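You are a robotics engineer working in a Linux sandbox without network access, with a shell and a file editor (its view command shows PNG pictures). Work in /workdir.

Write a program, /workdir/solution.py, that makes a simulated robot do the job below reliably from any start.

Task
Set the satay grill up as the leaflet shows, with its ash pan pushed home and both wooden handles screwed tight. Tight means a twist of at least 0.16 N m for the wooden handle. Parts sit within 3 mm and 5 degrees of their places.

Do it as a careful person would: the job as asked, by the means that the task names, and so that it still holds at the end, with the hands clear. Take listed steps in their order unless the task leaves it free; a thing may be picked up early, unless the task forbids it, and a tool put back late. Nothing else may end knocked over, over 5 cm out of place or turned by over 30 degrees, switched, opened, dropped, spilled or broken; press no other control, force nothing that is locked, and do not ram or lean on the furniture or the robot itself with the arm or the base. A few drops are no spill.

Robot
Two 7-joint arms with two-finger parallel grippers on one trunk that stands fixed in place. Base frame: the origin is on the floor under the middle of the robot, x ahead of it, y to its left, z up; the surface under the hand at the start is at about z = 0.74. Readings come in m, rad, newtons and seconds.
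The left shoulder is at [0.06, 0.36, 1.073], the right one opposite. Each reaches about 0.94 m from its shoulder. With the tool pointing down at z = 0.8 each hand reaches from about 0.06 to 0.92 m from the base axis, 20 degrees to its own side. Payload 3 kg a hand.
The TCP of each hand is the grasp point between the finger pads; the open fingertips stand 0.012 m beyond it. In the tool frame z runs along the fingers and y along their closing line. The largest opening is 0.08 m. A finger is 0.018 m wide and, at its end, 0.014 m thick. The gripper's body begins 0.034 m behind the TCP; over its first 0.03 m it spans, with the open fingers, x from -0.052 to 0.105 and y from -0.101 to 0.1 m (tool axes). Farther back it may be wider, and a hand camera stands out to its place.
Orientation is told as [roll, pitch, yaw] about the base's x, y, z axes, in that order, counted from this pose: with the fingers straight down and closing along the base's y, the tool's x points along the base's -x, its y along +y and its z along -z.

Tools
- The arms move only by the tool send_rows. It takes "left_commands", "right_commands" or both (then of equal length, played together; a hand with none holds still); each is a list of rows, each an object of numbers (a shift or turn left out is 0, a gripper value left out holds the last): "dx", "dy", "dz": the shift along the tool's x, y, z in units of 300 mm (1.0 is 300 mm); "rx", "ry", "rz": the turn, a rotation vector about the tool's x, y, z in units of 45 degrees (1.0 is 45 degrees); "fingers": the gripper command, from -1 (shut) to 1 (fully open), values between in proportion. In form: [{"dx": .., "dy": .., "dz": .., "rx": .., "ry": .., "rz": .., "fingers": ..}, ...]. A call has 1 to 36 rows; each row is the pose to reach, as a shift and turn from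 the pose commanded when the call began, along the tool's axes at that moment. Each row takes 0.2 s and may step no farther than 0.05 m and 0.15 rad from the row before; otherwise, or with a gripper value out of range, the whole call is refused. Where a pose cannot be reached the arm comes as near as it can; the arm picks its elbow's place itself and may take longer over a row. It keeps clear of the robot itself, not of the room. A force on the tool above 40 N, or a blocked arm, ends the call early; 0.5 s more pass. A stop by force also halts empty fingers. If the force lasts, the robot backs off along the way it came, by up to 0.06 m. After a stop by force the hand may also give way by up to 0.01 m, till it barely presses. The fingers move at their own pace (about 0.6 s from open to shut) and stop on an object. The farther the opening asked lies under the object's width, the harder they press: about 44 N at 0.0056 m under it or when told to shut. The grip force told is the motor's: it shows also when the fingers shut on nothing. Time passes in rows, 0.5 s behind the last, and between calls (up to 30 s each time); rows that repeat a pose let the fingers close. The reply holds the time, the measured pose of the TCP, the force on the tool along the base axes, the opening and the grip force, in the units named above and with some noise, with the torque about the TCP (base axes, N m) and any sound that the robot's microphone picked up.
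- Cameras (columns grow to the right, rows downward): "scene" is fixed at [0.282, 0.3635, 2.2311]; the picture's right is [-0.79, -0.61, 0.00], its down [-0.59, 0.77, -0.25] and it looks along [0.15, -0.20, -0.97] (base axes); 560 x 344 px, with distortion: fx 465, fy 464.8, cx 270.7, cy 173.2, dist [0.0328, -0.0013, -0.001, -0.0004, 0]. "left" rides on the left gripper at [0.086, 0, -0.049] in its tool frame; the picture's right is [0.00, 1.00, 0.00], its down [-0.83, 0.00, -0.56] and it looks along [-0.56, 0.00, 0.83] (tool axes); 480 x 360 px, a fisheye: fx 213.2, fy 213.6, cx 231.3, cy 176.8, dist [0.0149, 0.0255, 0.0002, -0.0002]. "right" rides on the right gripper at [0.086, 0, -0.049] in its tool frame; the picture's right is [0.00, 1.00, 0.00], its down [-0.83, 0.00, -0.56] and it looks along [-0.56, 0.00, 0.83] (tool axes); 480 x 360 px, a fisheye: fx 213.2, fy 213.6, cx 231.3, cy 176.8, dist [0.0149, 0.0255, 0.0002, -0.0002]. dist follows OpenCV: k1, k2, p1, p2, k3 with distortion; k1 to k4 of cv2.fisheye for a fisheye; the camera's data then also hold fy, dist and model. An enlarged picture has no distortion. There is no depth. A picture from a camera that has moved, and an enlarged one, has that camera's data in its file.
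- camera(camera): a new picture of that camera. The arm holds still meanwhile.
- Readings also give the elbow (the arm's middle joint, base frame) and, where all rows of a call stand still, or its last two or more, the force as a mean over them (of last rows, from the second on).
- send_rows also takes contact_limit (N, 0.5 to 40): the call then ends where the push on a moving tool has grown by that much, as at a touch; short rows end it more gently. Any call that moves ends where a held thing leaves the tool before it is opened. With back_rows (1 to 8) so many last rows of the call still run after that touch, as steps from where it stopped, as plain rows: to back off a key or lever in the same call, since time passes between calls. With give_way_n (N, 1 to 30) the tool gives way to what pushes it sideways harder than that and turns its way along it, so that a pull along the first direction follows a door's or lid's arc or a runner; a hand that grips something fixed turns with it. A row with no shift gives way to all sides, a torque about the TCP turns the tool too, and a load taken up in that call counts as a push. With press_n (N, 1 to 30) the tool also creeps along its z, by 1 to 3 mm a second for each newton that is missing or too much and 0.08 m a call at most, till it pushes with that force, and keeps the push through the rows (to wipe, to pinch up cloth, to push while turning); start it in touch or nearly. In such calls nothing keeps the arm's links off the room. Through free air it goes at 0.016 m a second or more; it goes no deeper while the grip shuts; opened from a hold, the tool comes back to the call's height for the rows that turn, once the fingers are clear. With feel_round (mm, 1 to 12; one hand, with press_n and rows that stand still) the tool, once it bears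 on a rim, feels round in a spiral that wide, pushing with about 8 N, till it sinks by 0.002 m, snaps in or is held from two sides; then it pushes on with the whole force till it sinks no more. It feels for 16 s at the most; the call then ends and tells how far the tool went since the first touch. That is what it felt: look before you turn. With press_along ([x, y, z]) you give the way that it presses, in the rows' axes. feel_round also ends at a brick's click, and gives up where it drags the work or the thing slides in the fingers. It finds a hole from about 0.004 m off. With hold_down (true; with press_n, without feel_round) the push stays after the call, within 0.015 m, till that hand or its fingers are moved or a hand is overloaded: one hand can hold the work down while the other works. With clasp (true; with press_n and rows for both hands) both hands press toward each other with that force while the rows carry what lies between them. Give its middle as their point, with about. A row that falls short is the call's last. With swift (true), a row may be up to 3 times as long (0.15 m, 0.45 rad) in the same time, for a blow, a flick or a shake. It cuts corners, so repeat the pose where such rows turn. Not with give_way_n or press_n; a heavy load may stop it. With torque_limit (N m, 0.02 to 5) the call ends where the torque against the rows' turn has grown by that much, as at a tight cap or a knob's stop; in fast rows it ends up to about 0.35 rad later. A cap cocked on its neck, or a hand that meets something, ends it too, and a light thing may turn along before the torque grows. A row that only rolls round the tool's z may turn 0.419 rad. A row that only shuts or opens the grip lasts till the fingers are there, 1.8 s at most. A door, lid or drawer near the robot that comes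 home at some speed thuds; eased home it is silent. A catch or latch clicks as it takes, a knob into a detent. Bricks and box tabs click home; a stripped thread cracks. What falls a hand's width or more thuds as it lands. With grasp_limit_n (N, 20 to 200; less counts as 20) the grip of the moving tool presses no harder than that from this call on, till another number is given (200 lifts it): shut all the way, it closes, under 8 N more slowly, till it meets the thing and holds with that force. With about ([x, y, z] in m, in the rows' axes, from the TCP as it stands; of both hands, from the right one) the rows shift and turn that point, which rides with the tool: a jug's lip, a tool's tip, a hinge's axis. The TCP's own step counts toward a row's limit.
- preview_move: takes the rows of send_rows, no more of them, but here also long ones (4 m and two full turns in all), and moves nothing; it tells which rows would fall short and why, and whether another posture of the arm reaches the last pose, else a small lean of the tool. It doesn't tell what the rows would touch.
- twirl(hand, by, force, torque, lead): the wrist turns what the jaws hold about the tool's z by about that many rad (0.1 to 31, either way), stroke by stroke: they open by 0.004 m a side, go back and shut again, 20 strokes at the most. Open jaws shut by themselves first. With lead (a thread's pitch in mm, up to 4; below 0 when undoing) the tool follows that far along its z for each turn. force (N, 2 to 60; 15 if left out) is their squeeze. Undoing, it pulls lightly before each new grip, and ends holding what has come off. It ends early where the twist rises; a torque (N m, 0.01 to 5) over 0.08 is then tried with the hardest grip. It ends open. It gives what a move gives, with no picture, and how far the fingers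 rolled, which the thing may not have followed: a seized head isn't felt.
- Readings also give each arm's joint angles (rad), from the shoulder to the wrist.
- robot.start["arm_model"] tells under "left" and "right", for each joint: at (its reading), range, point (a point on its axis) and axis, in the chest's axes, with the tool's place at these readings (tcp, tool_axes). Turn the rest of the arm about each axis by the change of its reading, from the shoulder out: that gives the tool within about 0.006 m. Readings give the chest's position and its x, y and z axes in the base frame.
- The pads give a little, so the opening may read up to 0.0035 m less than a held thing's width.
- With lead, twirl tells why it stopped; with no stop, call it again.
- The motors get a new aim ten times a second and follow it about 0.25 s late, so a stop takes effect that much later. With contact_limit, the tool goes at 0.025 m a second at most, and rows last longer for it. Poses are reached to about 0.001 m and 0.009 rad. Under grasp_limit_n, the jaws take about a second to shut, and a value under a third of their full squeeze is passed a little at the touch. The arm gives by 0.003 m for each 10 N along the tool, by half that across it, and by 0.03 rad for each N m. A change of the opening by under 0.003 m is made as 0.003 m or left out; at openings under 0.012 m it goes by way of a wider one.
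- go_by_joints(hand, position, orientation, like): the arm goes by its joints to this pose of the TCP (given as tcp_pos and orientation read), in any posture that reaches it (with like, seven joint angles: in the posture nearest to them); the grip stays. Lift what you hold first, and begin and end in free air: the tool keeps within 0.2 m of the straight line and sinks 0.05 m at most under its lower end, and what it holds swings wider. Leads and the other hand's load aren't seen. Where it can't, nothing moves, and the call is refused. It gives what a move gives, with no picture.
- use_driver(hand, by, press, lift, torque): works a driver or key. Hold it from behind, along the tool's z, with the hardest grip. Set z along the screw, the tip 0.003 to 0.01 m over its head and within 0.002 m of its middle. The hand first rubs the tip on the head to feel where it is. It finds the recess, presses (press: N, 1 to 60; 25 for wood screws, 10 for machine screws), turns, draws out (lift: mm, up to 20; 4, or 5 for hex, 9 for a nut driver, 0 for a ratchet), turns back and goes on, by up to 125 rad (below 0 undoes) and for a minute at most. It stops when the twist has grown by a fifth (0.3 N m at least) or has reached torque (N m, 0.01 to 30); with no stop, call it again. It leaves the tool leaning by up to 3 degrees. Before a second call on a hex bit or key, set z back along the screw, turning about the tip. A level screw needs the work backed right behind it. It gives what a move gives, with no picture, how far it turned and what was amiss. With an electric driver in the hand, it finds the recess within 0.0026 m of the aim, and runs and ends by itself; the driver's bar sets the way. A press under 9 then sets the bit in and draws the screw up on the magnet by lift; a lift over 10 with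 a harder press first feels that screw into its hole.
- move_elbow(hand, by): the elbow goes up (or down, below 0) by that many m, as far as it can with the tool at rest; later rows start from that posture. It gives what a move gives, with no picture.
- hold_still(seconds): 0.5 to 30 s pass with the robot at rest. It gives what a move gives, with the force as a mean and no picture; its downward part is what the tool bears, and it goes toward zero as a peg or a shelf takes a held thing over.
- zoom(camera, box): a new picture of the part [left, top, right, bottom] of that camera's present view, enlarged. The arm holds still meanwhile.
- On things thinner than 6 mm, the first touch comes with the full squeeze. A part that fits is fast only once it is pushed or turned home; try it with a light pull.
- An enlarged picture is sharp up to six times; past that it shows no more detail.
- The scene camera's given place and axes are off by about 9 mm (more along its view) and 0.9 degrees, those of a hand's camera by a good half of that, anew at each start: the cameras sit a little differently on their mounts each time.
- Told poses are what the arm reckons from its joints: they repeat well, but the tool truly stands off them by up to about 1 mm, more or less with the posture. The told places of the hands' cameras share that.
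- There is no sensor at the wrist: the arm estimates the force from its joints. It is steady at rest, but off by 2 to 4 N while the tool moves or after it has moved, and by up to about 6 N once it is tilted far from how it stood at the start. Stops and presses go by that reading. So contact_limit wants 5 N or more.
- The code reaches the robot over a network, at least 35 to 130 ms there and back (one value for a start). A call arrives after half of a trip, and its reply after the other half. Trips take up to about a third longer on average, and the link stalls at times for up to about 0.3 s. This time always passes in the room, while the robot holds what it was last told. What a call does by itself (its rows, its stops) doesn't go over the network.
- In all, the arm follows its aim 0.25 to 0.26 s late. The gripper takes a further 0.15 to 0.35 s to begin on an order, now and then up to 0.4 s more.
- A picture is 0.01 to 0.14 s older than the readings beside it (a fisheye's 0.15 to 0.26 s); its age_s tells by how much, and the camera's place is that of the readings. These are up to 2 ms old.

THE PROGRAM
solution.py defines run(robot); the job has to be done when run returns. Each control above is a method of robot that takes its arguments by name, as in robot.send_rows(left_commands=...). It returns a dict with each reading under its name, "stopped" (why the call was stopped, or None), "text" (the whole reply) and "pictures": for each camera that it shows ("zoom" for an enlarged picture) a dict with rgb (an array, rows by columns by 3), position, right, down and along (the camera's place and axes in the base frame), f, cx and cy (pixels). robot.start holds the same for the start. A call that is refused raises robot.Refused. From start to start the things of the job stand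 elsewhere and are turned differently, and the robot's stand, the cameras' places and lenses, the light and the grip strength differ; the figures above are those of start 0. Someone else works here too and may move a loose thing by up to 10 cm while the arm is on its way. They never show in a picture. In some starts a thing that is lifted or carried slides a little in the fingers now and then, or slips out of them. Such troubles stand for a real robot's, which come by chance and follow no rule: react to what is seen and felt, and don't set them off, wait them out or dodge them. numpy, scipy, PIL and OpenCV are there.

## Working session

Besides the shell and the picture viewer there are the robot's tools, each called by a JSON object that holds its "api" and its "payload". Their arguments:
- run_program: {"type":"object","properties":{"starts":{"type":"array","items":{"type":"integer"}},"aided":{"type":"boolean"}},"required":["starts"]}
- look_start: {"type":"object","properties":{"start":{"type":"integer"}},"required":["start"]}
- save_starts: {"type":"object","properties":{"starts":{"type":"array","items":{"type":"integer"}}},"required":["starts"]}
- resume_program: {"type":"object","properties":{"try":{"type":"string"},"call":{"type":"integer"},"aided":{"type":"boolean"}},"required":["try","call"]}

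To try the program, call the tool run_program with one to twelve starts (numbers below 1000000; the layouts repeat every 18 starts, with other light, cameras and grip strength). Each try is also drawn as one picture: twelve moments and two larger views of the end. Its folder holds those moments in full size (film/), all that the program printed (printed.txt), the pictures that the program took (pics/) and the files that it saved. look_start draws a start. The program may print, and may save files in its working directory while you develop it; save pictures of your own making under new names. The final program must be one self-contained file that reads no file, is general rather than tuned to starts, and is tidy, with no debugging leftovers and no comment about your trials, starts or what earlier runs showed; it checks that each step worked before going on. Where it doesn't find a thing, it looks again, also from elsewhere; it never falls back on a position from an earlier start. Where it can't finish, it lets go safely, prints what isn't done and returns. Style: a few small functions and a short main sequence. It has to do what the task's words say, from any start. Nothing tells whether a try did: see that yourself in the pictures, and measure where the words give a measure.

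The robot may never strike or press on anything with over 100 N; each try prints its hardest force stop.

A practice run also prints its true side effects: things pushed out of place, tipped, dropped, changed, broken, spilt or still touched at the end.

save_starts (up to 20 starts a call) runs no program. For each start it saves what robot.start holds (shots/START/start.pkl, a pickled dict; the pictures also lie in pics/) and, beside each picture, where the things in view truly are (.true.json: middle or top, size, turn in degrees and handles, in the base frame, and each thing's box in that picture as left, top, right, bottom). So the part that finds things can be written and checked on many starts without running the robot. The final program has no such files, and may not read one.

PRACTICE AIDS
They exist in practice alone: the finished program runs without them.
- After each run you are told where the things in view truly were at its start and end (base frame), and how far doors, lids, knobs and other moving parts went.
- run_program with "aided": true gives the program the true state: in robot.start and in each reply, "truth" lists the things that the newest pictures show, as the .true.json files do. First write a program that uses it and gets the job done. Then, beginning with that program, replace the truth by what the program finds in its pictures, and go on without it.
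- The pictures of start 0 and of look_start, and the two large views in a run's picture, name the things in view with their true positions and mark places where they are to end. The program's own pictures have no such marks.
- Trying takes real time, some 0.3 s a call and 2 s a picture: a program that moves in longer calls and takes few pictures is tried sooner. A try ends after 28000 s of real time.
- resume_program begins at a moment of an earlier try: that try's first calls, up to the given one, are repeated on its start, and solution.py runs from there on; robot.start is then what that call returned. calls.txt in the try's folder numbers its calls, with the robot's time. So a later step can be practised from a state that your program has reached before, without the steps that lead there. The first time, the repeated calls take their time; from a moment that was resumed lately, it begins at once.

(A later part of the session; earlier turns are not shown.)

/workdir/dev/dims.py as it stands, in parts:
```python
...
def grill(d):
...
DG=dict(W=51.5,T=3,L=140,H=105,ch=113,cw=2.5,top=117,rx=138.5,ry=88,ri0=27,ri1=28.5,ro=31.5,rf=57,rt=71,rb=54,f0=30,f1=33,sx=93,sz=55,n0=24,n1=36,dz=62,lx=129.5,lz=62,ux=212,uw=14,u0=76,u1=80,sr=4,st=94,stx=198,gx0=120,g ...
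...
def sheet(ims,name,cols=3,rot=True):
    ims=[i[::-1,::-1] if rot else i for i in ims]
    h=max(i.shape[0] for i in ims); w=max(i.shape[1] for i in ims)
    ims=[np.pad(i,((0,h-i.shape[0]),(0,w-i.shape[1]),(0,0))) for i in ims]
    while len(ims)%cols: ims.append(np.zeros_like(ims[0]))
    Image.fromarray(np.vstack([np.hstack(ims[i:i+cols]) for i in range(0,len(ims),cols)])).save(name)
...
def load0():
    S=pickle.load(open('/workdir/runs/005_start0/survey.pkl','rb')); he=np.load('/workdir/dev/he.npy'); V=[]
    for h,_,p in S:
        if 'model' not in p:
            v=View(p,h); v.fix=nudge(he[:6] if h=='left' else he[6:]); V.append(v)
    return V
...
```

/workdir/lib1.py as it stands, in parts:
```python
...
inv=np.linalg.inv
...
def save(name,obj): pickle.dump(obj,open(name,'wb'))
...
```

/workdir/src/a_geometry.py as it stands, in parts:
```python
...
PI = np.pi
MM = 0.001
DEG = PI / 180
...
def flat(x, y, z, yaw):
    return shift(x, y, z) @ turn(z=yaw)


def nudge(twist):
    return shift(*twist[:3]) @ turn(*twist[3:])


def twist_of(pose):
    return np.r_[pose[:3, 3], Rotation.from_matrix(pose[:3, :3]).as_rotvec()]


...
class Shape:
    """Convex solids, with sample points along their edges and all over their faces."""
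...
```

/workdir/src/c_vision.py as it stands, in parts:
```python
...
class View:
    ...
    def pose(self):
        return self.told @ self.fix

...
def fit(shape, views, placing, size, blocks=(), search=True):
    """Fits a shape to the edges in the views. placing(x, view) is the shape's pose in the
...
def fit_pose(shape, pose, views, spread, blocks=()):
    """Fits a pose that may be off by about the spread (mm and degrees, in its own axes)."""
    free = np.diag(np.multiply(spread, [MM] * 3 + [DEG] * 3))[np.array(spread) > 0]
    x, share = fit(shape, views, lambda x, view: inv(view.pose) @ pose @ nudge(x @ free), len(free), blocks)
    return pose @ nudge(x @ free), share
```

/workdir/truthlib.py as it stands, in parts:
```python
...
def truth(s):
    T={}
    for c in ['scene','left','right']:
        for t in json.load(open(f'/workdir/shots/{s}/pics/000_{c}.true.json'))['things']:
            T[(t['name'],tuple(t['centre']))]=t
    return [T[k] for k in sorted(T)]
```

```bash
cd /workdir && cat src/c_vision.py && cat dev/dims.py
```

```text
# ---------------------------------------------------------------- pictures

class View:
    """A picture, the pose of its camera, and the things that may hide others in it."""

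    def __init__(self, picture, hand=None, blocks=()):
        self.picture, self.hand, self.blocks = picture, hand, list(blocks)
        self.told = camera_pose(picture)
        self.fix = np.eye(4)
        self.image = cv2.GaussianBlur(np.log(picture["rgb"].astype(np.float32) + 25), (0, 0), 0.7)
        self.grain = np.median(norm(self.image[:, 2:] - self.image[:, :-2], axis=2))

    @property
    def pose(self):
        return self.told @ self.fix

    def pixels(self, points):
        return project(self.picture, points)

    def inside(self, pixels, border=3):
        height, width = self.image.shape[:2]
        return ((pixels > border) & (pixels < (width - border, height - border))).all(-1)

    def sample(self, image, pixels):
        pixels = pixels.astype(np.float32)
        return cv2.remap(image, pixels, None, cv2.INTER_LINEAR, borderMode=cv2.BORDER_REPLICATE)

    def hidden(self, points, blocks, margin):
        """Whether each point (camera frame) lies behind the hands or the given things."""
        result = np.zeros(len(points), bool)
        for shape, pose in self.blocks + list(blocks):
            into = inv(pose) @ self.pose
            result |= shape.hides(apply(into, points), into[:3, 3], margin)
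        return result


def camera_pose(picture):
    pose = shift(*picture["position"])
    axes = np.c_[picture["right"], picture["down"], picture["along"]]
    pose[:3, :3] = Rotation.from_matrix(axes).as_matrix()
    return pose


def project(picture, points):
    """The pixels of points that are given in the camera's frame."""
    side, depth = points[..., :2], points[..., 2:]
    if picture.get("model") == "fisheye":
        radius = norm(side, axis=-1, keepdims=True) + 1e-9
        angle = np.arctan2(radius, depth)
        bent = 1 + sum(k * angle ** (2 * i + 2) for i, k in enumerate(picture["dist"]))
        side = side / radius * angle * bent
    else:
        side = side / np.maximum(depth, 1e-6)
    return side * (picture["f"], picture.get("fy", picture["f"])) + (picture["cx"], picture["cy"])


def edge_profiles(shape, view, placing, x, blocks, reach):
    """For each edge point that shows: the edge strength across it, pixel by pixel, and how
    many pixels it moves across per unit of each unknown."""
    pose = placing(x, view)
    shown = shape.outline(inv(pose)[:3, 3])
    shown = shown[view.inside(view.pixels(apply(pose, shape.points[shown])))]
    shown = shown[~view.hidden(apply(pose, shape.points[shown]), blocks, 1 * MM)]
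    if not len(shown):
        return np.zeros((0, 2 * reach + 1)), np.zeros((0, len(x)))
    points = shape.points[shown]
    pixels = view.pixels(apply(pose, points))
    along = view.pixels(apply(pose, points + 0.1 * MM * shape.tangents[shown])) - pixels
    along /= norm(along, axis=1, keepdims=True) + 1e-9
    across = along[:, ::-1] * (1, -1)
    slopes = [((view.pixels(apply(placing(x + step, view), points)) - pixels) * across).sum(1) / 0.01
              for step in np.eye(len(x)) * 0.01]
    line = pixels[:, None] + np.arange(-reach - 1, reach + 2)[:, None] * across[:, None]
    colours = sum(view.sample(view.image, line + k * along[:, None]) for k in (-2, 0, 2)) / 3
    return norm(colours[:, 2:] - colours[:, :-2], axis=2) / (view.grain + 0.005), np.array(slopes).T


def edge_peaks(strength):
    """Keeps the local maxima alone, each rated from 0 to 1, and tells their sub-pixel offsets."""
    left, right = np.roll(strength, 1, 1), np.roll(strength, -1, 1)
    peak = (strength > left) & (strength >= right)
    peak[:, [0, -1]] = False
    offsets = np.where(peak, (right - left) / (2 * (2 * strength - left - right) + 1e-9), 0)
    return peak * strength ** 2 / (strength ** 2 + 16), offsets


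def search_edges(peaks, slopes):
    """A shrinking random search for the change of the unknowns that meets the most edges."""
    random, size, reach = np.random.default_rng(0), slopes.shape[1], peaks.shape[1] // 2
    mean, spread = np.zeros(size), np.eye(size)
    rows = np.arange(len(peaks))
    for _ in range(10):
        width = np.sqrt(((slopes @ spread) * slopes).sum(1).mean())
        smooth = gaussian_filter1d(peaks, max(0.7, width / 6), axis=1, mode="constant")
        tries = np.vstack([mean, random.multivariate_normal(mean, spread, 500)])
        columns = np.clip((tries @ slopes.T).round().astype(int) + reach, 0, 2 * reach)
        best = tries[np.argsort(-smooth[rows, columns].mean(1))[:25]]
        mean, spread = best[:8].mean(0), 0.7 * np.cov(best.T) + 0.2 * spread
    return mean


def fit(shape, views, placing, size, blocks=(), search=True):
    """Fits a shape to the edges in the views. placing(x, view) is the shape's pose in the
    camera's frame for unknowns x, each expected within about 1. Gives x and the share of
    the shape's edges that were found."""
    x, share = np.zeros(size), 0.0
    for reach, width in [(60, None)] * search + [(6, 2.0), (5, 1.2), (4, 0.8), (4, 0.8)]:
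        found = [edge_profiles(shape, view, placing, x, blocks, reach) for view in views]
        strength, slopes = (np.vstack(items) for items in zip(*found))
        if len(strength) < 12:
            return x, 0.0
        peaks, offsets = edge_peaks(strength)
        if width is None:
            few = slice(None, None, 1 + len(peaks) // 1200)
            x = search_edges(peaks[few], slopes[few])
            continue
        offsets, change = offsets + np.arange(-reach, reach + 1), np.zeros(size)
        for _ in range(6):
            weights = peaks * np.exp(-0.5 * ((offsets - (slopes @ change)[:, None]) / width) ** 2)
            normal = slopes.T @ (slopes * weights.sum(1)[:, None]) + 4 * np.eye(size)
            change = np.linalg.solve(normal, slopes.T @ (weights * offsets).sum(1) - 4 * x)
        x, share = x + change, (weights.max(1) > 0.25).mean()
    return x, share


def fit_pose(shape, pose, views, spread, blocks=()):
    """Fits a pose that may be off by about the spread (mm and degrees, in its own axes)."""
    free = np.diag(np.multiply(spread, [MM] * 3 + [DEG] * 3))[np.array(spread) > 0]
    x, share = fit(shape, views, lambda x, view: inv(view.pose) @ pose @ nudge(x @ free), len(free), blocks)
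    return pose @ nudge(x @ free), share

import sys,pickle,time; sys.path.insert(0,'/workdir')
exec(open('/workdir/src/a_geometry.py').read()+open('/workdir/src/c_vision.py').read())
from PIL import Image
def grill(d):
    g=d.__getitem__
    W,T,L,H=g('W'),g('T'),g('L'),g('H')
    tooth=lambda a,b: prism((L-T,L),[(a,H),(b,H),(b,g('ch')),(b-g('cw'),g('top')),(a+g('cw'),g('top')),(a,g('ch'))])
    ring=[s+(g('rx'),-g('ry'),0) for s in tube((g('ri0'),g('rf')),(g('ri1'),g('rt')),(g('ro'),g('rt')),(g('ro'),g('rf')))+[lathe((g('ro'),g('rb')),(g('ro'),g('rf')))]]
    return [box((-L,L),(-W,W),(g('f0'),g('f1'))), box((T-L,L-T),(W-T,W),(g('f1'),H)), box((-g('sx'),g('sx')),(-W,T-W),(g('sz'),H)),
      *mirrored(box((g('sx'),L-T),(-W,T-W),(g('f1'),H)), box((L-T,L),(-W,W),(g('f1'),H)), tooth(-W,-g('n1')),tooth(-g('n0'),g('n0')),tooth(g('n1'),W),
        box((g('sx'),g('sx')+T),(T-W,W-T),(g('f1'),g('dz'))), box((g('lx'),L-T),(T-W,W-T),(g('lz')-4,g('lz'))),
        box((L,g('ux')),(-g('uw'),g('uw')),(g('u0'),g('u1'))), lathe((g('sr'),g('u1')),(g('sr'),g('st')-1.2),(g('sr')-1,g('st')),sides=range(0,32,2))+(g('stx'),0,0),
        *mirrored(box((g('gx0'),g('gx1')),(g('gy0'),g('gy1')),(0,g('f0'))),signs=(1,-1,1)),
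        prism((g('cx0'),g('cx1')),[(g('cy0'),g('cz0')),(g('cy1'),g('cz0')),(g('cy1'),g('cz1')),(g('cy0'),g('cz1')-10)])),
      box((g('bx0'),L),(-W-8,-W),(g('rb'),g('rf'))), *ring]
DG=dict(W=51.5,T=3,L=140,H=105,ch=113,cw=2.5,top=117,rx=138.5,ry=88,ri0=27,ri1=28.5,ro=31.5,rf=57,rt=71,rb=54,f0=30,f1=33,sx=93,sz=55,n0=24,n1=36,dz=62,lx=129.5,lz=62,ux=212,uw=14,u0=76,u1=80,sr=4,st=94,stx=198,gx0=120,gx1=136,gy0=36,gy1=51,cx0=108,cx1=130,cy0=57,cy1=60,cz0=65,cz1=106,bx0=119)
def draw(view,shape,pose,blocks=()):
    im=view.picture['rgb'].copy(); im=cv2.resize(im,None,fx=1,fy=1)
    M=inv(view.pose)@pose; s=shape.outline(inv(M)[:3,3]); P=apply(M,shape.points[s]); P=P[~view.hidden(P,blocks,0.001)]
    for u,v in view.pixels(P):
        if abs(u)<2000 and abs(v)<2000: cv2.circle(im,(int(round(u*16)),int(round(v*16))),14,(255,0,255),-1,cv2.LINE_AA,4)
    return im
def sheet(ims,name,cols=3,rot=True):
    ims=[i[::-1,::-1] if rot else i for i in ims]
    h=max(i.shape[0] for i in ims); w=max(i.shape[1] for i in ims)
    ims=[np.pad(i,((0,h-i.shape[0]),(0,w-i.shape[1]),(0,0))) for i in ims]
    while len(ims)%cols: ims.append(np.zeros_like(ims[0]))
    Image.fromarray(np.vstack([np.hstack(ims[i:i+cols]) for i in range(0,len(ims),cols)])).save(name)
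def fit_dims(make,D,fixed,views,poses,step=3,iters=4,cam=(1.0,0.2),sig=1.5):
    """views' poses nudged each; dims by moving edge points with the faces' planes"""
    keys=[k for k in D if k not in fixed]; D=dict(D); S=np.array([cam[0]*MM]*3+[cam[1]*DEG]*3)
    for it in range(iters):
        sh=Shape(make(D),step); width=[2.5,1.5,1.0,0.8,0.8,0.8][it]
        moves=[]
        for k in keys:
            s2=Shape(make({**D,k:D[k]+0.02}),step)
            F=lambda s: np.c_[s.points,0.002*(s.one+s.two)]
            dd,ii=cKDTree(F(s2)).query(F(sh)); mv=(s2.points[ii]-sh.points)/0.02; mv[dd>0.1*MM]=0; moves.append(mv)
        moves=np.array(moves); n=len(keys)+6*len(views); PK=[];OF=[];SL=[]
        for j,(v,pose) in enumerate(zip(views,poses)):
            placing=lambda x,v: inv(v.pose@nudge(x*S))@pose
            st,sl=edge_profiles(sh,v,placing,np.zeros(6),(),7)
            M=placing(np.zeros(6),v); s=sh.outline(inv(M)[:3,3]); s=s[v.inside(v.pixels(apply(M,sh.points[s])))]; s=s[~v.hidden(apply(M,sh.points[s]),(),MM)]
            px=v.pixels(apply(M,sh.points[s])); al=v.pixels(apply(M,sh.points[s]+0.1*MM*sh.tangents[s]))-px; al/=norm(al,axis=1,keepdims=True)+1e-9; ac=al[:,::-1]*(1,-1)
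            J=np.zeros((len(s),n)); J[:,len(keys)+6*j:len(keys)+6*j+6]=sl
            for i in range(len(keys)): J[:,i]=((v.pixels(apply(M,sh.points[s]+0.05*moves[i][s]))-px)*ac).sum(1)/0.05*sig
            pk,of=edge_peaks(st); PK.append(pk);OF.append(of+np.arange(-7,8));SL.append(J)
        pk,of,J=map(np.vstack,(PK,OF,SL)); ch=np.zeros(n)
        for _ in range(8):
            w=pk*np.exp(-0.5*((of-(J@ch)[:,None])/width)**2); A=J.T@(J*w.sum(1)[:,None])+8*np.eye(n); ch=np.linalg.solve(A,J.T@(w*of).sum(1))
        for i,k in enumerate(keys): D[k]+=ch[i]*sig
        for j,v in enumerate(views): v.fix=v.fix@nudge(ch[len(keys)+6*j:][:6]*S)
        print('share',(w.max(1)>0.25).mean().round(3))
    sd=np.sqrt(np.diag(inv(A)))*sig
    print(' '.join(f'{k}={D[k]:.2f}({sd[i]:.2f})' for i,k in enumerate(keys)))
    return D
def load0():
    S=pickle.load(open('/workdir/runs/005_start0/survey.pkl','rb')); he=np.load('/workdir/dev/he.npy'); V=[]
    for h,_,p in S:
        if 'model' not in p:
            v=View(p,h); v.fix=nudge(he[:6] if h=='left' else he[6:]); V.append(v)
    return V
if __name__=='__main__':
    V=load0(); t=time.time(); sh=Shape(grill(DG),3); print(time.time()-t,len(sh.points),len(sh.cloud),len(sh.planes))
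    G=flat(0.715,0.1008,0.741,-PI/2); vs=[V[i] for i in (0,1,2,3,4,5,6,7,8,9,20,21,22,23)]
    for v in vs:
        S=np.array([MM]*3+[0.2*DEG]*3); t=time.time()
        x,q=fit(sh,[v],lambda x,v: inv(v.pose@nudge(x*S))@G,6); v.fix=v.fix@nudge(x*S); print(x.round(1),round(q,2),round(time.time()-t,2),round(v.grain,3))
    D=fit_dims(grill,DG,('ux','top'),vs,[G]*len(vs),iters=5)
    sh=Shape(grill(D),3)
    sheet([draw(V[i],sh,G) for i in (0,2,3,8,20,22)],'/workdir/pics/m.png')
```

```bash
cd /workdir && cat lib1.py && cat truthlib.py
```

```text
import pickle
import numpy as np, cv2
from PIL import Image
from scipy.spatial.transform import Rotation as Rot
DOWN = np.diag([-1., 1., -1., 1.])
inv=np.linalg.inv
def shift(x=0.,y=0.,z=0.):
    M=np.eye(4); M[:3,3]=x,y,z; return M
def turn(x=0.,y=0.,z=0.):
    M=np.eye(4); M[:3,:3]=Rot.from_rotvec([x,y,z]).as_matrix(); return M
def flat(x,y,z,yaw): return shift(x,y,z)@turn(z=yaw)
def rotvec(M): return Rot.from_matrix(M[:3,:3]).as_rotvec()
SH={'left':np.array([0.06,0.36,1.073]),'right':np.array([0.06,-0.36,1.073])}
def unpack(h,M):
    z=-M[:3,2]; ax=np.cross([0,0,1.],z); s=np.linalg.norm(ax)
    sw=ax/(s+1e-12)*np.arctan2(s,z[2]); Rz=turn(*-sw)@M@DOWN
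    yaw=np.arctan2(Rz[1,0],Rz[0,0]); d=M[:3,3]-SH[h]
    mid=np.arctan2(d[1],d[0])+(-0.785 if h=='left' else 0.785)
    return np.r_[M[:3,3],sw[:2],(yaw-mid+np.pi)%(2*np.pi)-np.pi+mid]
def pack(v): return shift(*v[:3])@turn(v[3],v[4],0)@turn(z=v[5])@DOWN
def row(C,M):
    D=inv(C)@M
    return dict(zip(['dx','dy','dz','rx','ry','rz'], map(float,np.r_[D[:3,3]/0.3, rotvec(D)/(np.pi/4)])))
class Arm:
    def __init__(s,robot,h):
        s.robot,s.h,s.r=robot,h,robot.start; s.cmd=s.pose
    @property
    def pose(s):
        M=shift(*s.r[s.h+'_tcp_pos']); M[:3,:3]=Rot.from_euler('xyz',s.r[s.h+'_orientation']).as_matrix(); return M@DOWN
    def get(s,k): return s.r[s.h+'_'+k]
    def rows(s,poses,fingers=None,**k):
        for i in range(0,len(poses),36):
            rows=[row(s.cmd,M) for M in poses[i:i+36]]
            if fingers is not None:
                for r in rows: r['fingers']=fingers
            s.r=s.robot.send_rows(**{s.h+'_commands':rows},**k)
            s.cmd=poses[i:i+36][-1]
            E=inv(s.cmd)@s.pose
            far=np.linalg.norm(E[:3,3])>0.004 and np.linalg.norm(s.get('contact_force'))<8
            print(s.h,'->',np.round(s.pose[:3,3],4),'err',np.round((s.pose-s.cmd)[:3,3]*1000,1),np.round(rotvec(E),3),'F',s.get('contact_force'),'o',s.get('opening'),s.r['stopped'] or '')
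            if s.r['stopped'] or far or k.keys()-{'contact_limit','grasp_limit_n'}:
                s.cmd=s.pose
                if s.r['stopped'] or far: return False
        return True
    def move(s,*targets,step=0.045,fingers=None,**k):
        poses=[];a=unpack(s.h,s.cmd)
        for M in targets:
            b=unpack(s.h,M); n=int(np.ceil(max(np.linalg.norm(b[:3]-a[:3])/step,(np.linalg.norm(b[3:5]-a[3:5])+abs(b[5]-a[5]))/0.14,0.5)))
            poses+=[pack(a+(b-a)*i/n) for i in range(1,n+1)]; a=b
        return s.rows(poses,fingers,**k)
    def grip(s,w,**k):
        s.r=s.robot.send_rows(**{s.h+'_commands':[{'fingers':float(np.clip(w/0.04-1,-1,1))}]},**k)
        print(s.h,'grip',w,s.get('opening'),s.get('grip_force'),s.r['stopped'] or ''); return s.get('opening')
    def wait(s,t=1):
        s.r=s.robot.hold_still(seconds=t); print('  FT',s.get('contact_force'),s.get('ft_torque'),s.get('opening'))
    def look(s,eye,target,yaw=None):
        eye=np.array(eye,float); a=np.array(target,float)-eye; a/=np.linalg.norm(a)
        if yaw is None: yaw=np.arctan2(a[1],a[0])
        right=np.array([-np.sin(yaw),np.cos(yaw),0]); right-=a*(a@right); right/=np.linalg.norm(right)
        C=shift(*eye); C[:3,:3]=np.c_[right,np.cross(a,right),a]
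        return s.move(C@inv(CAM))
    def snap(s):
        r=s.robot.camera(camera=s.h); s.pic=r['pictures'][s.h]; s.truth=r.get('truth'); return s.pic
    def zoom(s,P,half):
        pic=s.snap(); P=np.array(P,float); u,v=project(pic,P)[0]; half=max(14,half/np.linalg.norm(P-pic['position'])*pic['f'])
        box=[max(0,int(u-half)),max(0,int(v-half)),min(479,int(u+half)),min(359,int(v+half))]
        z=s.robot.zoom(camera=s.h,box=box)['pictures']['zoom']; z['tool']=s.pose; z['hand']=s.h; z['opening']=s.get('opening'); return z
CAM=shift(0.086,0,-0.049); CAM[:3,:3]=Rot.from_matrix(np.c_[[0,1,0],[-0.827,0,-0.5622],[-0.5622,0,0.827]]).as_matrix()
def project(pic, P):
    P=np.atleast_2d(P)-pic['position']
    x,y,z=P@pic['right'],P@pic['down'],P@pic['along']
    if pic.get('model')=='fisheye':
        r=np.hypot(x,y)+1e-12; t=np.arctan2(r,z); k=pic['dist']
        td=t*(1+k[0]*t**2+k[1]*t**4+k[2]*t**6+k[3]*t**8)
        u,v=x/r*td,y/r*td
    else: u,v=x/z,y/z
    return np.c_[u*pic['f']+pic['cx'], v*pic.get('fy',pic['f'])+pic['cy']]
def sheet(ims,name,cols=3,rot=True):
    ims=[i['rgb'] if isinstance(i,dict) else i for i in ims]
    ims=[i[::-1,::-1] if rot else i for i in ims]
    ims=[np.pad(i,((0,480-i.shape[0]),(0,0),(0,0))) for i in ims]
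    while len(ims)%cols: ims.append(np.zeros_like(ims[0]))
    Image.fromarray(np.vstack([np.hstack(ims[i:i+cols]) for i in range(0,len(ims),cols)])).save(name)
def save(name,obj): pickle.dump(obj,open(name,'wb'))
def things(truth,name): return [t for t in truth if t['name']==name]
def tpose(t,z=0.74): return flat(t['centre'][0],t['centre'][1],z,np.radians(t['yaw']))
def brief(truth,name): print('   TRUE',[(t['centre'],t['yaw'],t['tilt']) for t in things(truth,name)])
def extra(r): return [l for l in r['text'].split('\n') if not l.startswith(('left_','chest','right_','right j','left j'))]
import json
def truth(s):
    T={}
    for c in ['scene','left','right']:
        for t in json.load(open(f'/workdir/shots/{s}/pics/000_{c}.true.json'))['things']:
            T[(t['name'],tuple(t['centre']))]=t
    return [T[k] for k in sorted(T)]
```

View /workdir/start0/pics/000_scene.png

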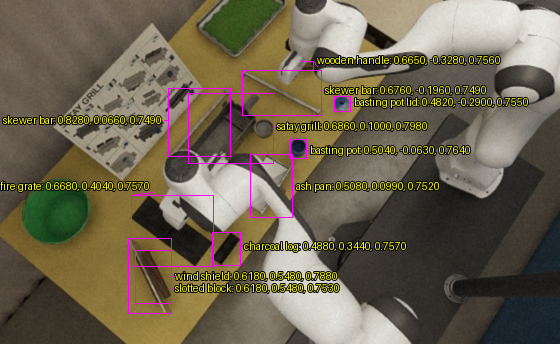

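```bash
cd /workdir && cat > dev/show0.py <<'E'
exec(open('/workdir/dev/dims.py').read().split("if __name__")[0])
V=load0()
def lab(i):
    im=V[i].picture['rgb'][::-1,::-1].copy(); cv2.putText(im,str(i),(5,25),0,0.9,(255,0,0),2); return im
sheet([lab(i) for i in range(10,20)],'/workdir/pics/a.png',cols=4,rot=False)
sheet([lab(i) for i in range(24,34)]+[lab(7)],'/workdir/pics/b.png',cols=4,rot=False)
from truthlib import truth
for t in truth(0): print({k:t[k] for k in t if k!='box'})
E
python3 dev/show0.py
```

```text
{'name': 'ash pan', 'centre': [0.508, 0.099, 0.752], 'size': [0.196, 0.123, 0.024], 'yaw': -84.0, 'tilt': 0, 'foot_top_z': [0.74, 0.764]}
{'name': 'basting pot', 'centre': [0.504, -0.063, 0.764], 'size': [0.052, 0.052, 0.048], 'yaw': -172.0, 'tilt': 0, 'foot_top_z': [0.74, 0.788]}
{'name': 'basting pot lid', 'centre': [0.482, -0.29, 0.755], 'size': [0.053, 0.053, 0.03], 'yaw': 123.0, 'tilt': 0, 'foot_top_z': [0.74, 0.77]}
{'name': 'charcoal log', 'centre': [0.488, 0.344, 0.757], 'size': [0.1, 0.039, 0.034], 'yaw': -89.0, 'tilt': 0, 'foot_top_z': [0.74, 0.774]}
{'name': 'charcoal log', 'centre': [0.559, 0.283, 0.757], 'size': [0.1, 0.039, 0.034], 'yaw': -106.0, 'tilt': 0, 'foot_top_z': [0.74, 0.774]}
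{'name': 'fire grate', 'centre': [0.668, 0.404, 0.757], 'size': [0.268, 0.093, 0.034], 'yaw': 1.0, 'tilt': 0, 'foot_top_z': [0.74, 0.774]}
{'name': 'satay grill', 'centre': [0.686, 0.1, 0.798], 'size': [0.424, 0.18, 0.117], 'yaw': -90.0, 'tilt': 0, 'foot_top_z': [0.74, 0.857]}
{'name': 'skewer bar', 'centre': [0.676, -0.196, 0.749], 'size': [0.306, 0.018, 0.018], 'yaw': -173.0, 'tilt': 0, 'foot_top_z': [0.74, 0.758]}
{'name': 'skewer bar', 'centre': [0.828, 0.066, 0.749], 'size': [0.306, 0.018, 0.018], 'yaw': 89.0, 'tilt': 0, 'foot_top_z': [0.74, 0.758]}
{'name': 'slotted block', 'centre': [0.618, 0.548, 0.753], 'size': [0.044, 0.16, 0.026], 'yaw': -113.0, 'tilt': 0, 'foot_top_z': [0.74, 0.766]}
{'name': 'wind shield', 'centre': [0.618, 0.548, 0.788], 'size': [0.25, 0.004, 0.08], 'yaw': -23.0, 'tilt': 0, 'foot_top_z': [0.748, 0.828]}
{'name': 'wooden handle', 'centre': [0.649, -0.412, 0.756], 'size': [0.032, 0.032, 0.053], 'yaw': -153.0, 'tilt': 90, 'foot_top_z': [0.74, 0.772]}
{'name': 'wooden handle', 'centre': [0.665, -0.328, 0.756], 'size': [0.032, 0.032, 0.053], 'yaw': -154.0, 'tilt': 90, 'foot_top_z': [0.74, 0.772]}
```

View /workdir/pics/a.png

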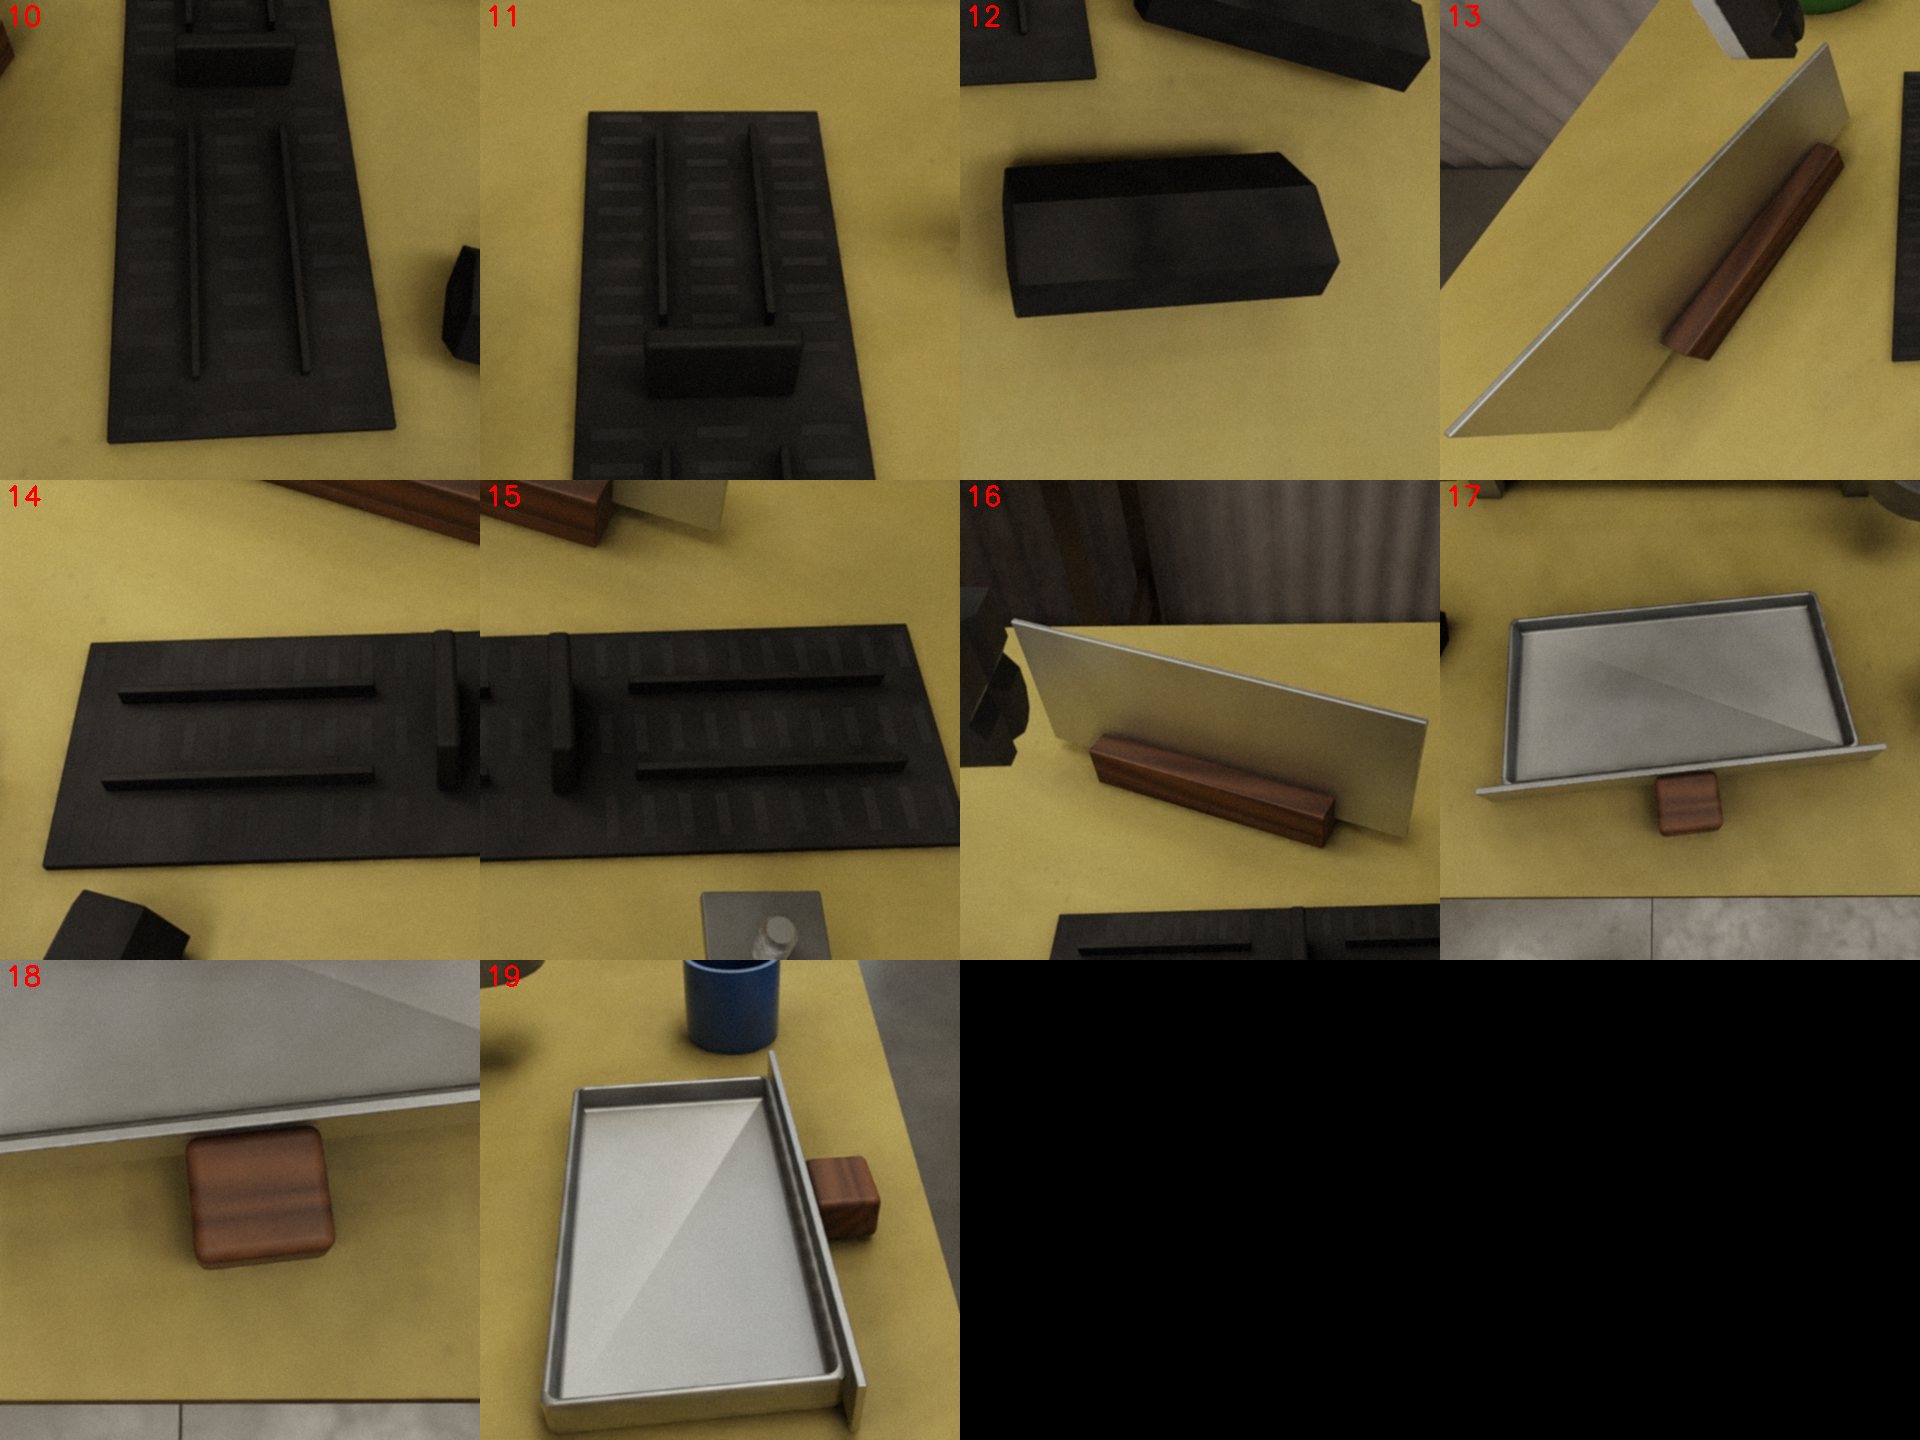

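View /workdir/pics/b.png

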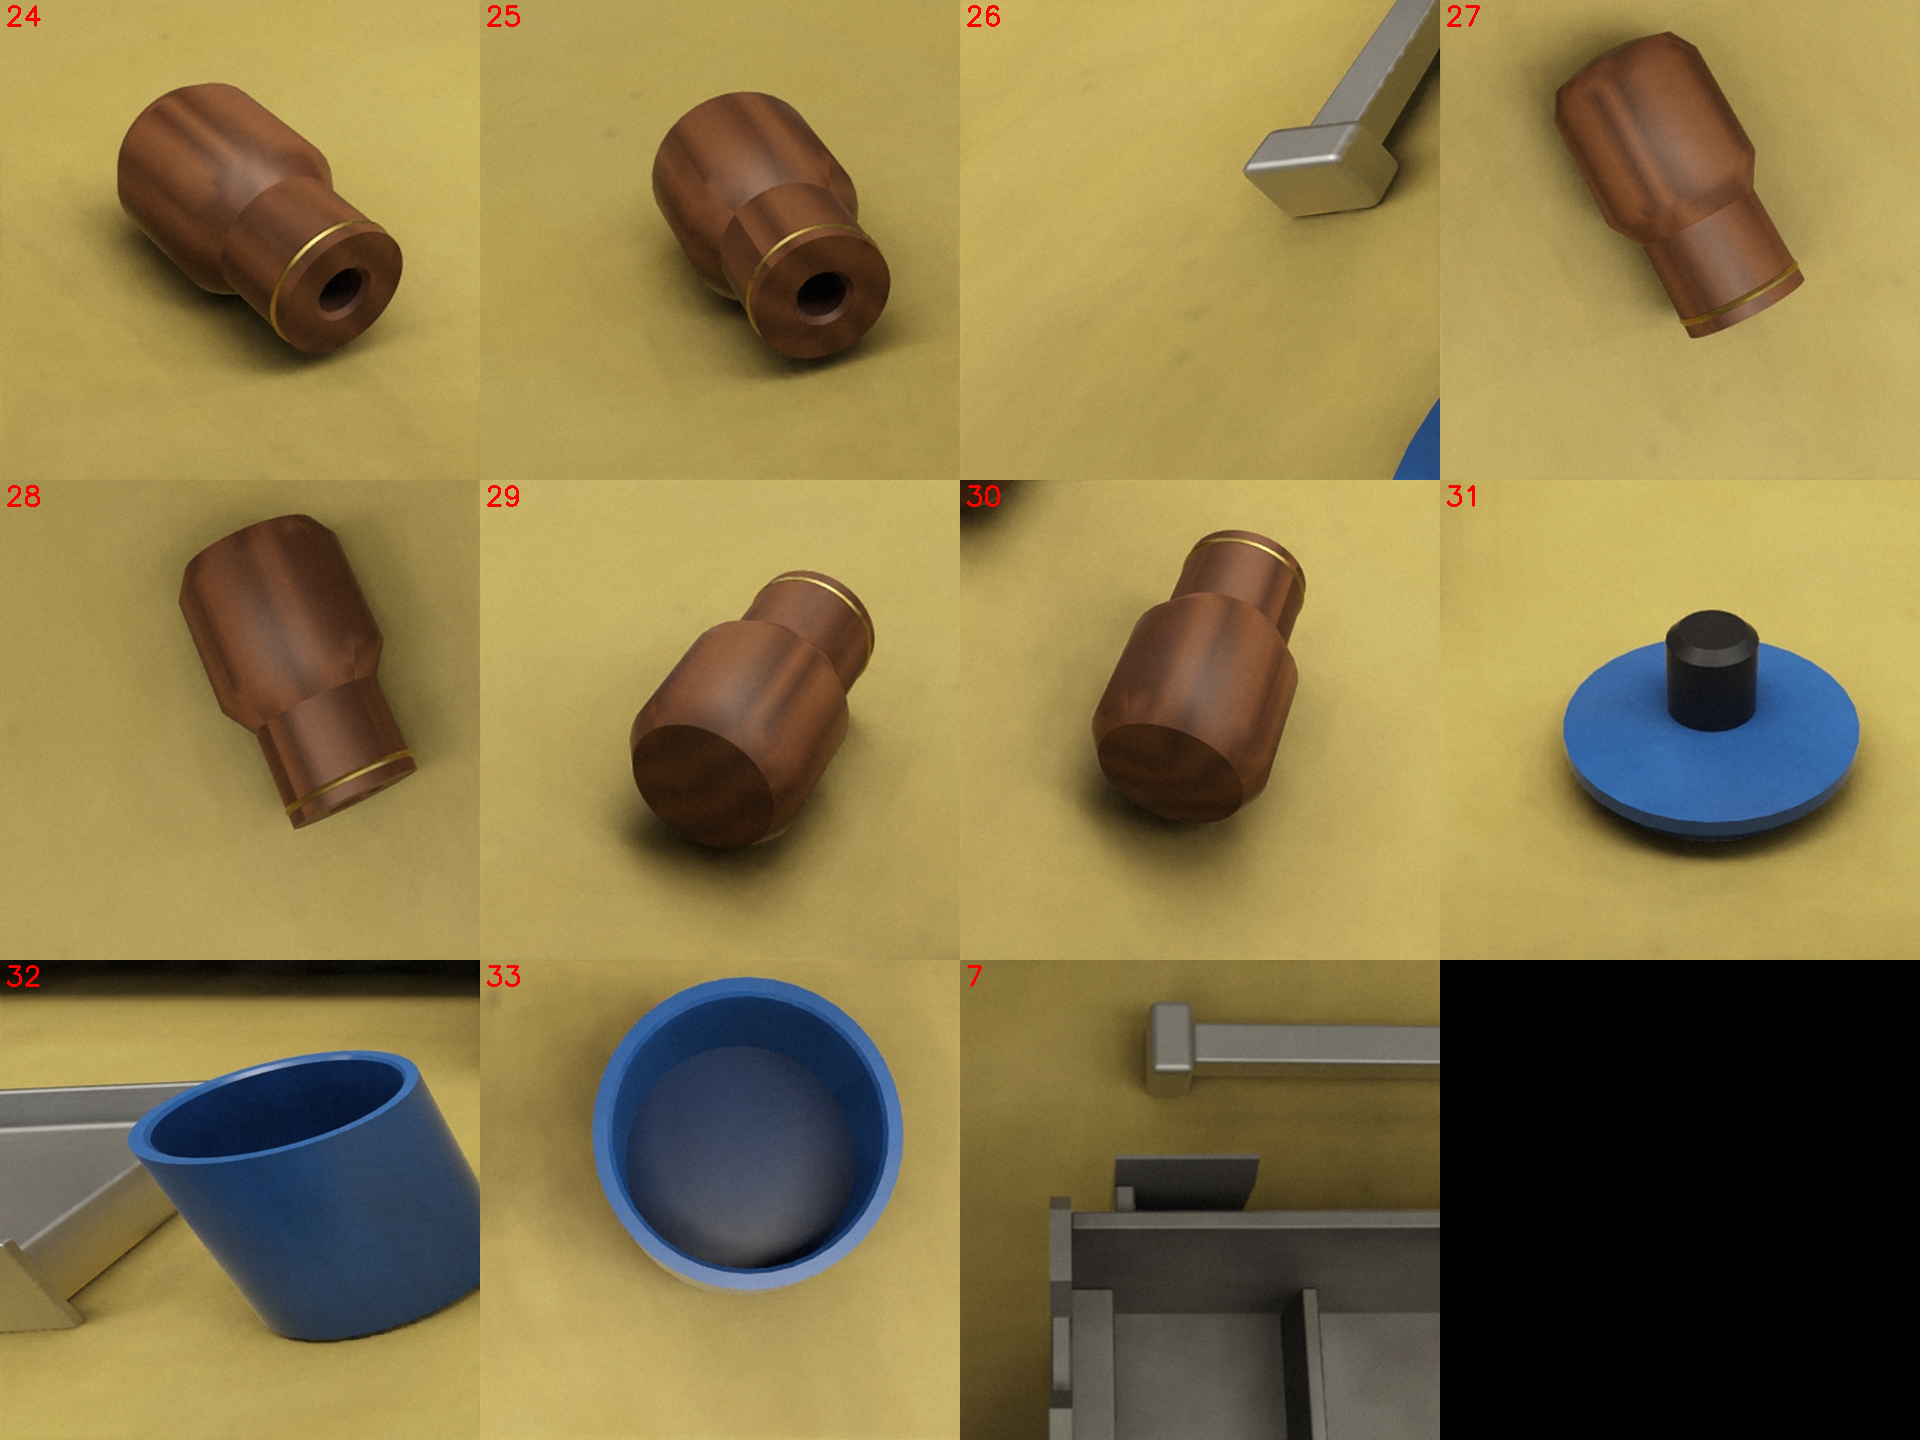

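```bash
cd /workdir && cat > dev/dims2.py <<'E'
exec(open('/workdir/dev/dims.py').read().split("if __name__")[0])
V=load0()
D0=dict(DG); D0.update(W=52,T=3,L=140,cw=2.8,rx=138,ro=31.1,ri1=28.3,rf=57.4,rt=72,rb=54.2,f0=30.3,f1=33.5,sx=92.1,sz=56.3,dz=60.7,lz=64,u0=76.5,stx=197,gx0=118,gx1=136,gy0=37,gy1=50.7,cy0=57.7,cy1=60.4,cz0=64,bx0=118)
sh=Shape(grill(D0),3)
G=flat(0.715,0.1008,0.74,-PI/2); vs=[V[i] for i in (0,1,2,3,4,5,6,7,8,9,20,21,22,23)]
print([v.hand for v in V])
S=np.array([MM]*3+[0.2*DEG]*3); SG=np.array([MM]*3+[0.2*DEG]*3)
for rep in range(2):
    def placing(x,v):
        k=0 if v.hand=='left' else 6
        return inv(v.pose@nudge(x[k:k+6]*S))@G@nudge(x[12:]*SG)
    x,q=fit(sh,vs,placing,18,search=False); print(x.round(2),q)
    for v in V:
        k=0 if v.hand=='left' else 6; v.fix=v.fix@nudge(x[k:k+6]*S)
    G=G@nudge(x[12:]*SG)
print(twist_of(G))
for v in vs:
    P,q=fit_pose(sh,G,[v],[1,1,0,0,0,0.2]); print(v.hand,(twist_of(inv(G)@P)*[1000,1000,1000,57,57,57]).round(2),round(q,2))
np.save('/workdir/dev/he2.npy',np.r_[twist_of([v for v in V if v.hand=='left'][0].fix),twist_of([v for v in V if v.hand=='right'][0].fix)])
print(np.load('/workdir/dev/he2.npy'))
E
python3 dev/dims2.py
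```

```text
['left', 'left', 'left', 'left', 'left', 'left', 'left', 'left', 'left', 'left', 'left', 'left', 'left', 'left', 'left', 'left', 'left', 'left', 'left', 'left', 'right', 'right', 'right', 'right', 'right', 'right', 'right', 'right', 'right', 'right', 'right', 'right', 'right', 'right']
[-1.81 -0.44  1.35  1.13  0.78  0.08 -0.02 -0.89 -0.63  0.31 -0.02 -0.81
  0.73 -0.55 -0.05  0.21  0.78  0.38] 0.7741935483870968
[-0.09 -0.   -0.01  0.01  0.07  0.04 -0.03 -0.08  0.02 -0.05  0.02 -0.04
  0.01 -0.02 -0.    0.01  0.05  0.01] 0.7737247493096934
[ 0.71443498  0.10006225  0.73994585  0.0028843   0.00169993 -1.56944756]
left [-0.02  0.1   0.    0.   -0.    0.07] 0.89
left [ 0.16  0.02  0.   -0.   -0.    0.03] 0.84
left [ 0.08 -0.01  0.    0.    0.    0.05] 0.82
left [-1.13 -0.    0.    0.   -0.   -0.03] 0.82
left [-0.49  0.64  0.    0.    0.   -0.01] 0.77
left [-0.03 -0.01  0.    0.    0.   -0.05] 0.88
left [-0.03 -0.29  0.    0.    0.   -0.08] 0.86
left [ 0.02  0.04  0.    0.    0.   -0.06] 0.79
left [-2.54  0.    0.    0.    0.   -0.02] 0.83
left [-0.14  0.01  0.    0.   -0.    0.03] 0.92
right [ 0.06 -0.05  0.    0.   -0.    0.01] 0.92
right [ 0.    0.44  0.   -0.   -0.   -0.03] 0.69
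right [ 0.03  0.37  0.    0.    0.   -0.14] 0.91
right [ 0.13  0.18  0.    0.   -0.   -0.08] 0.96
[-0.00208124  0.00325683  0.00355652  0.00111592  0.00531294  0.00398419
  0.00468541 -0.00349692 -0.01051965  0.00497478  0.00418376 -0.00206049]
```

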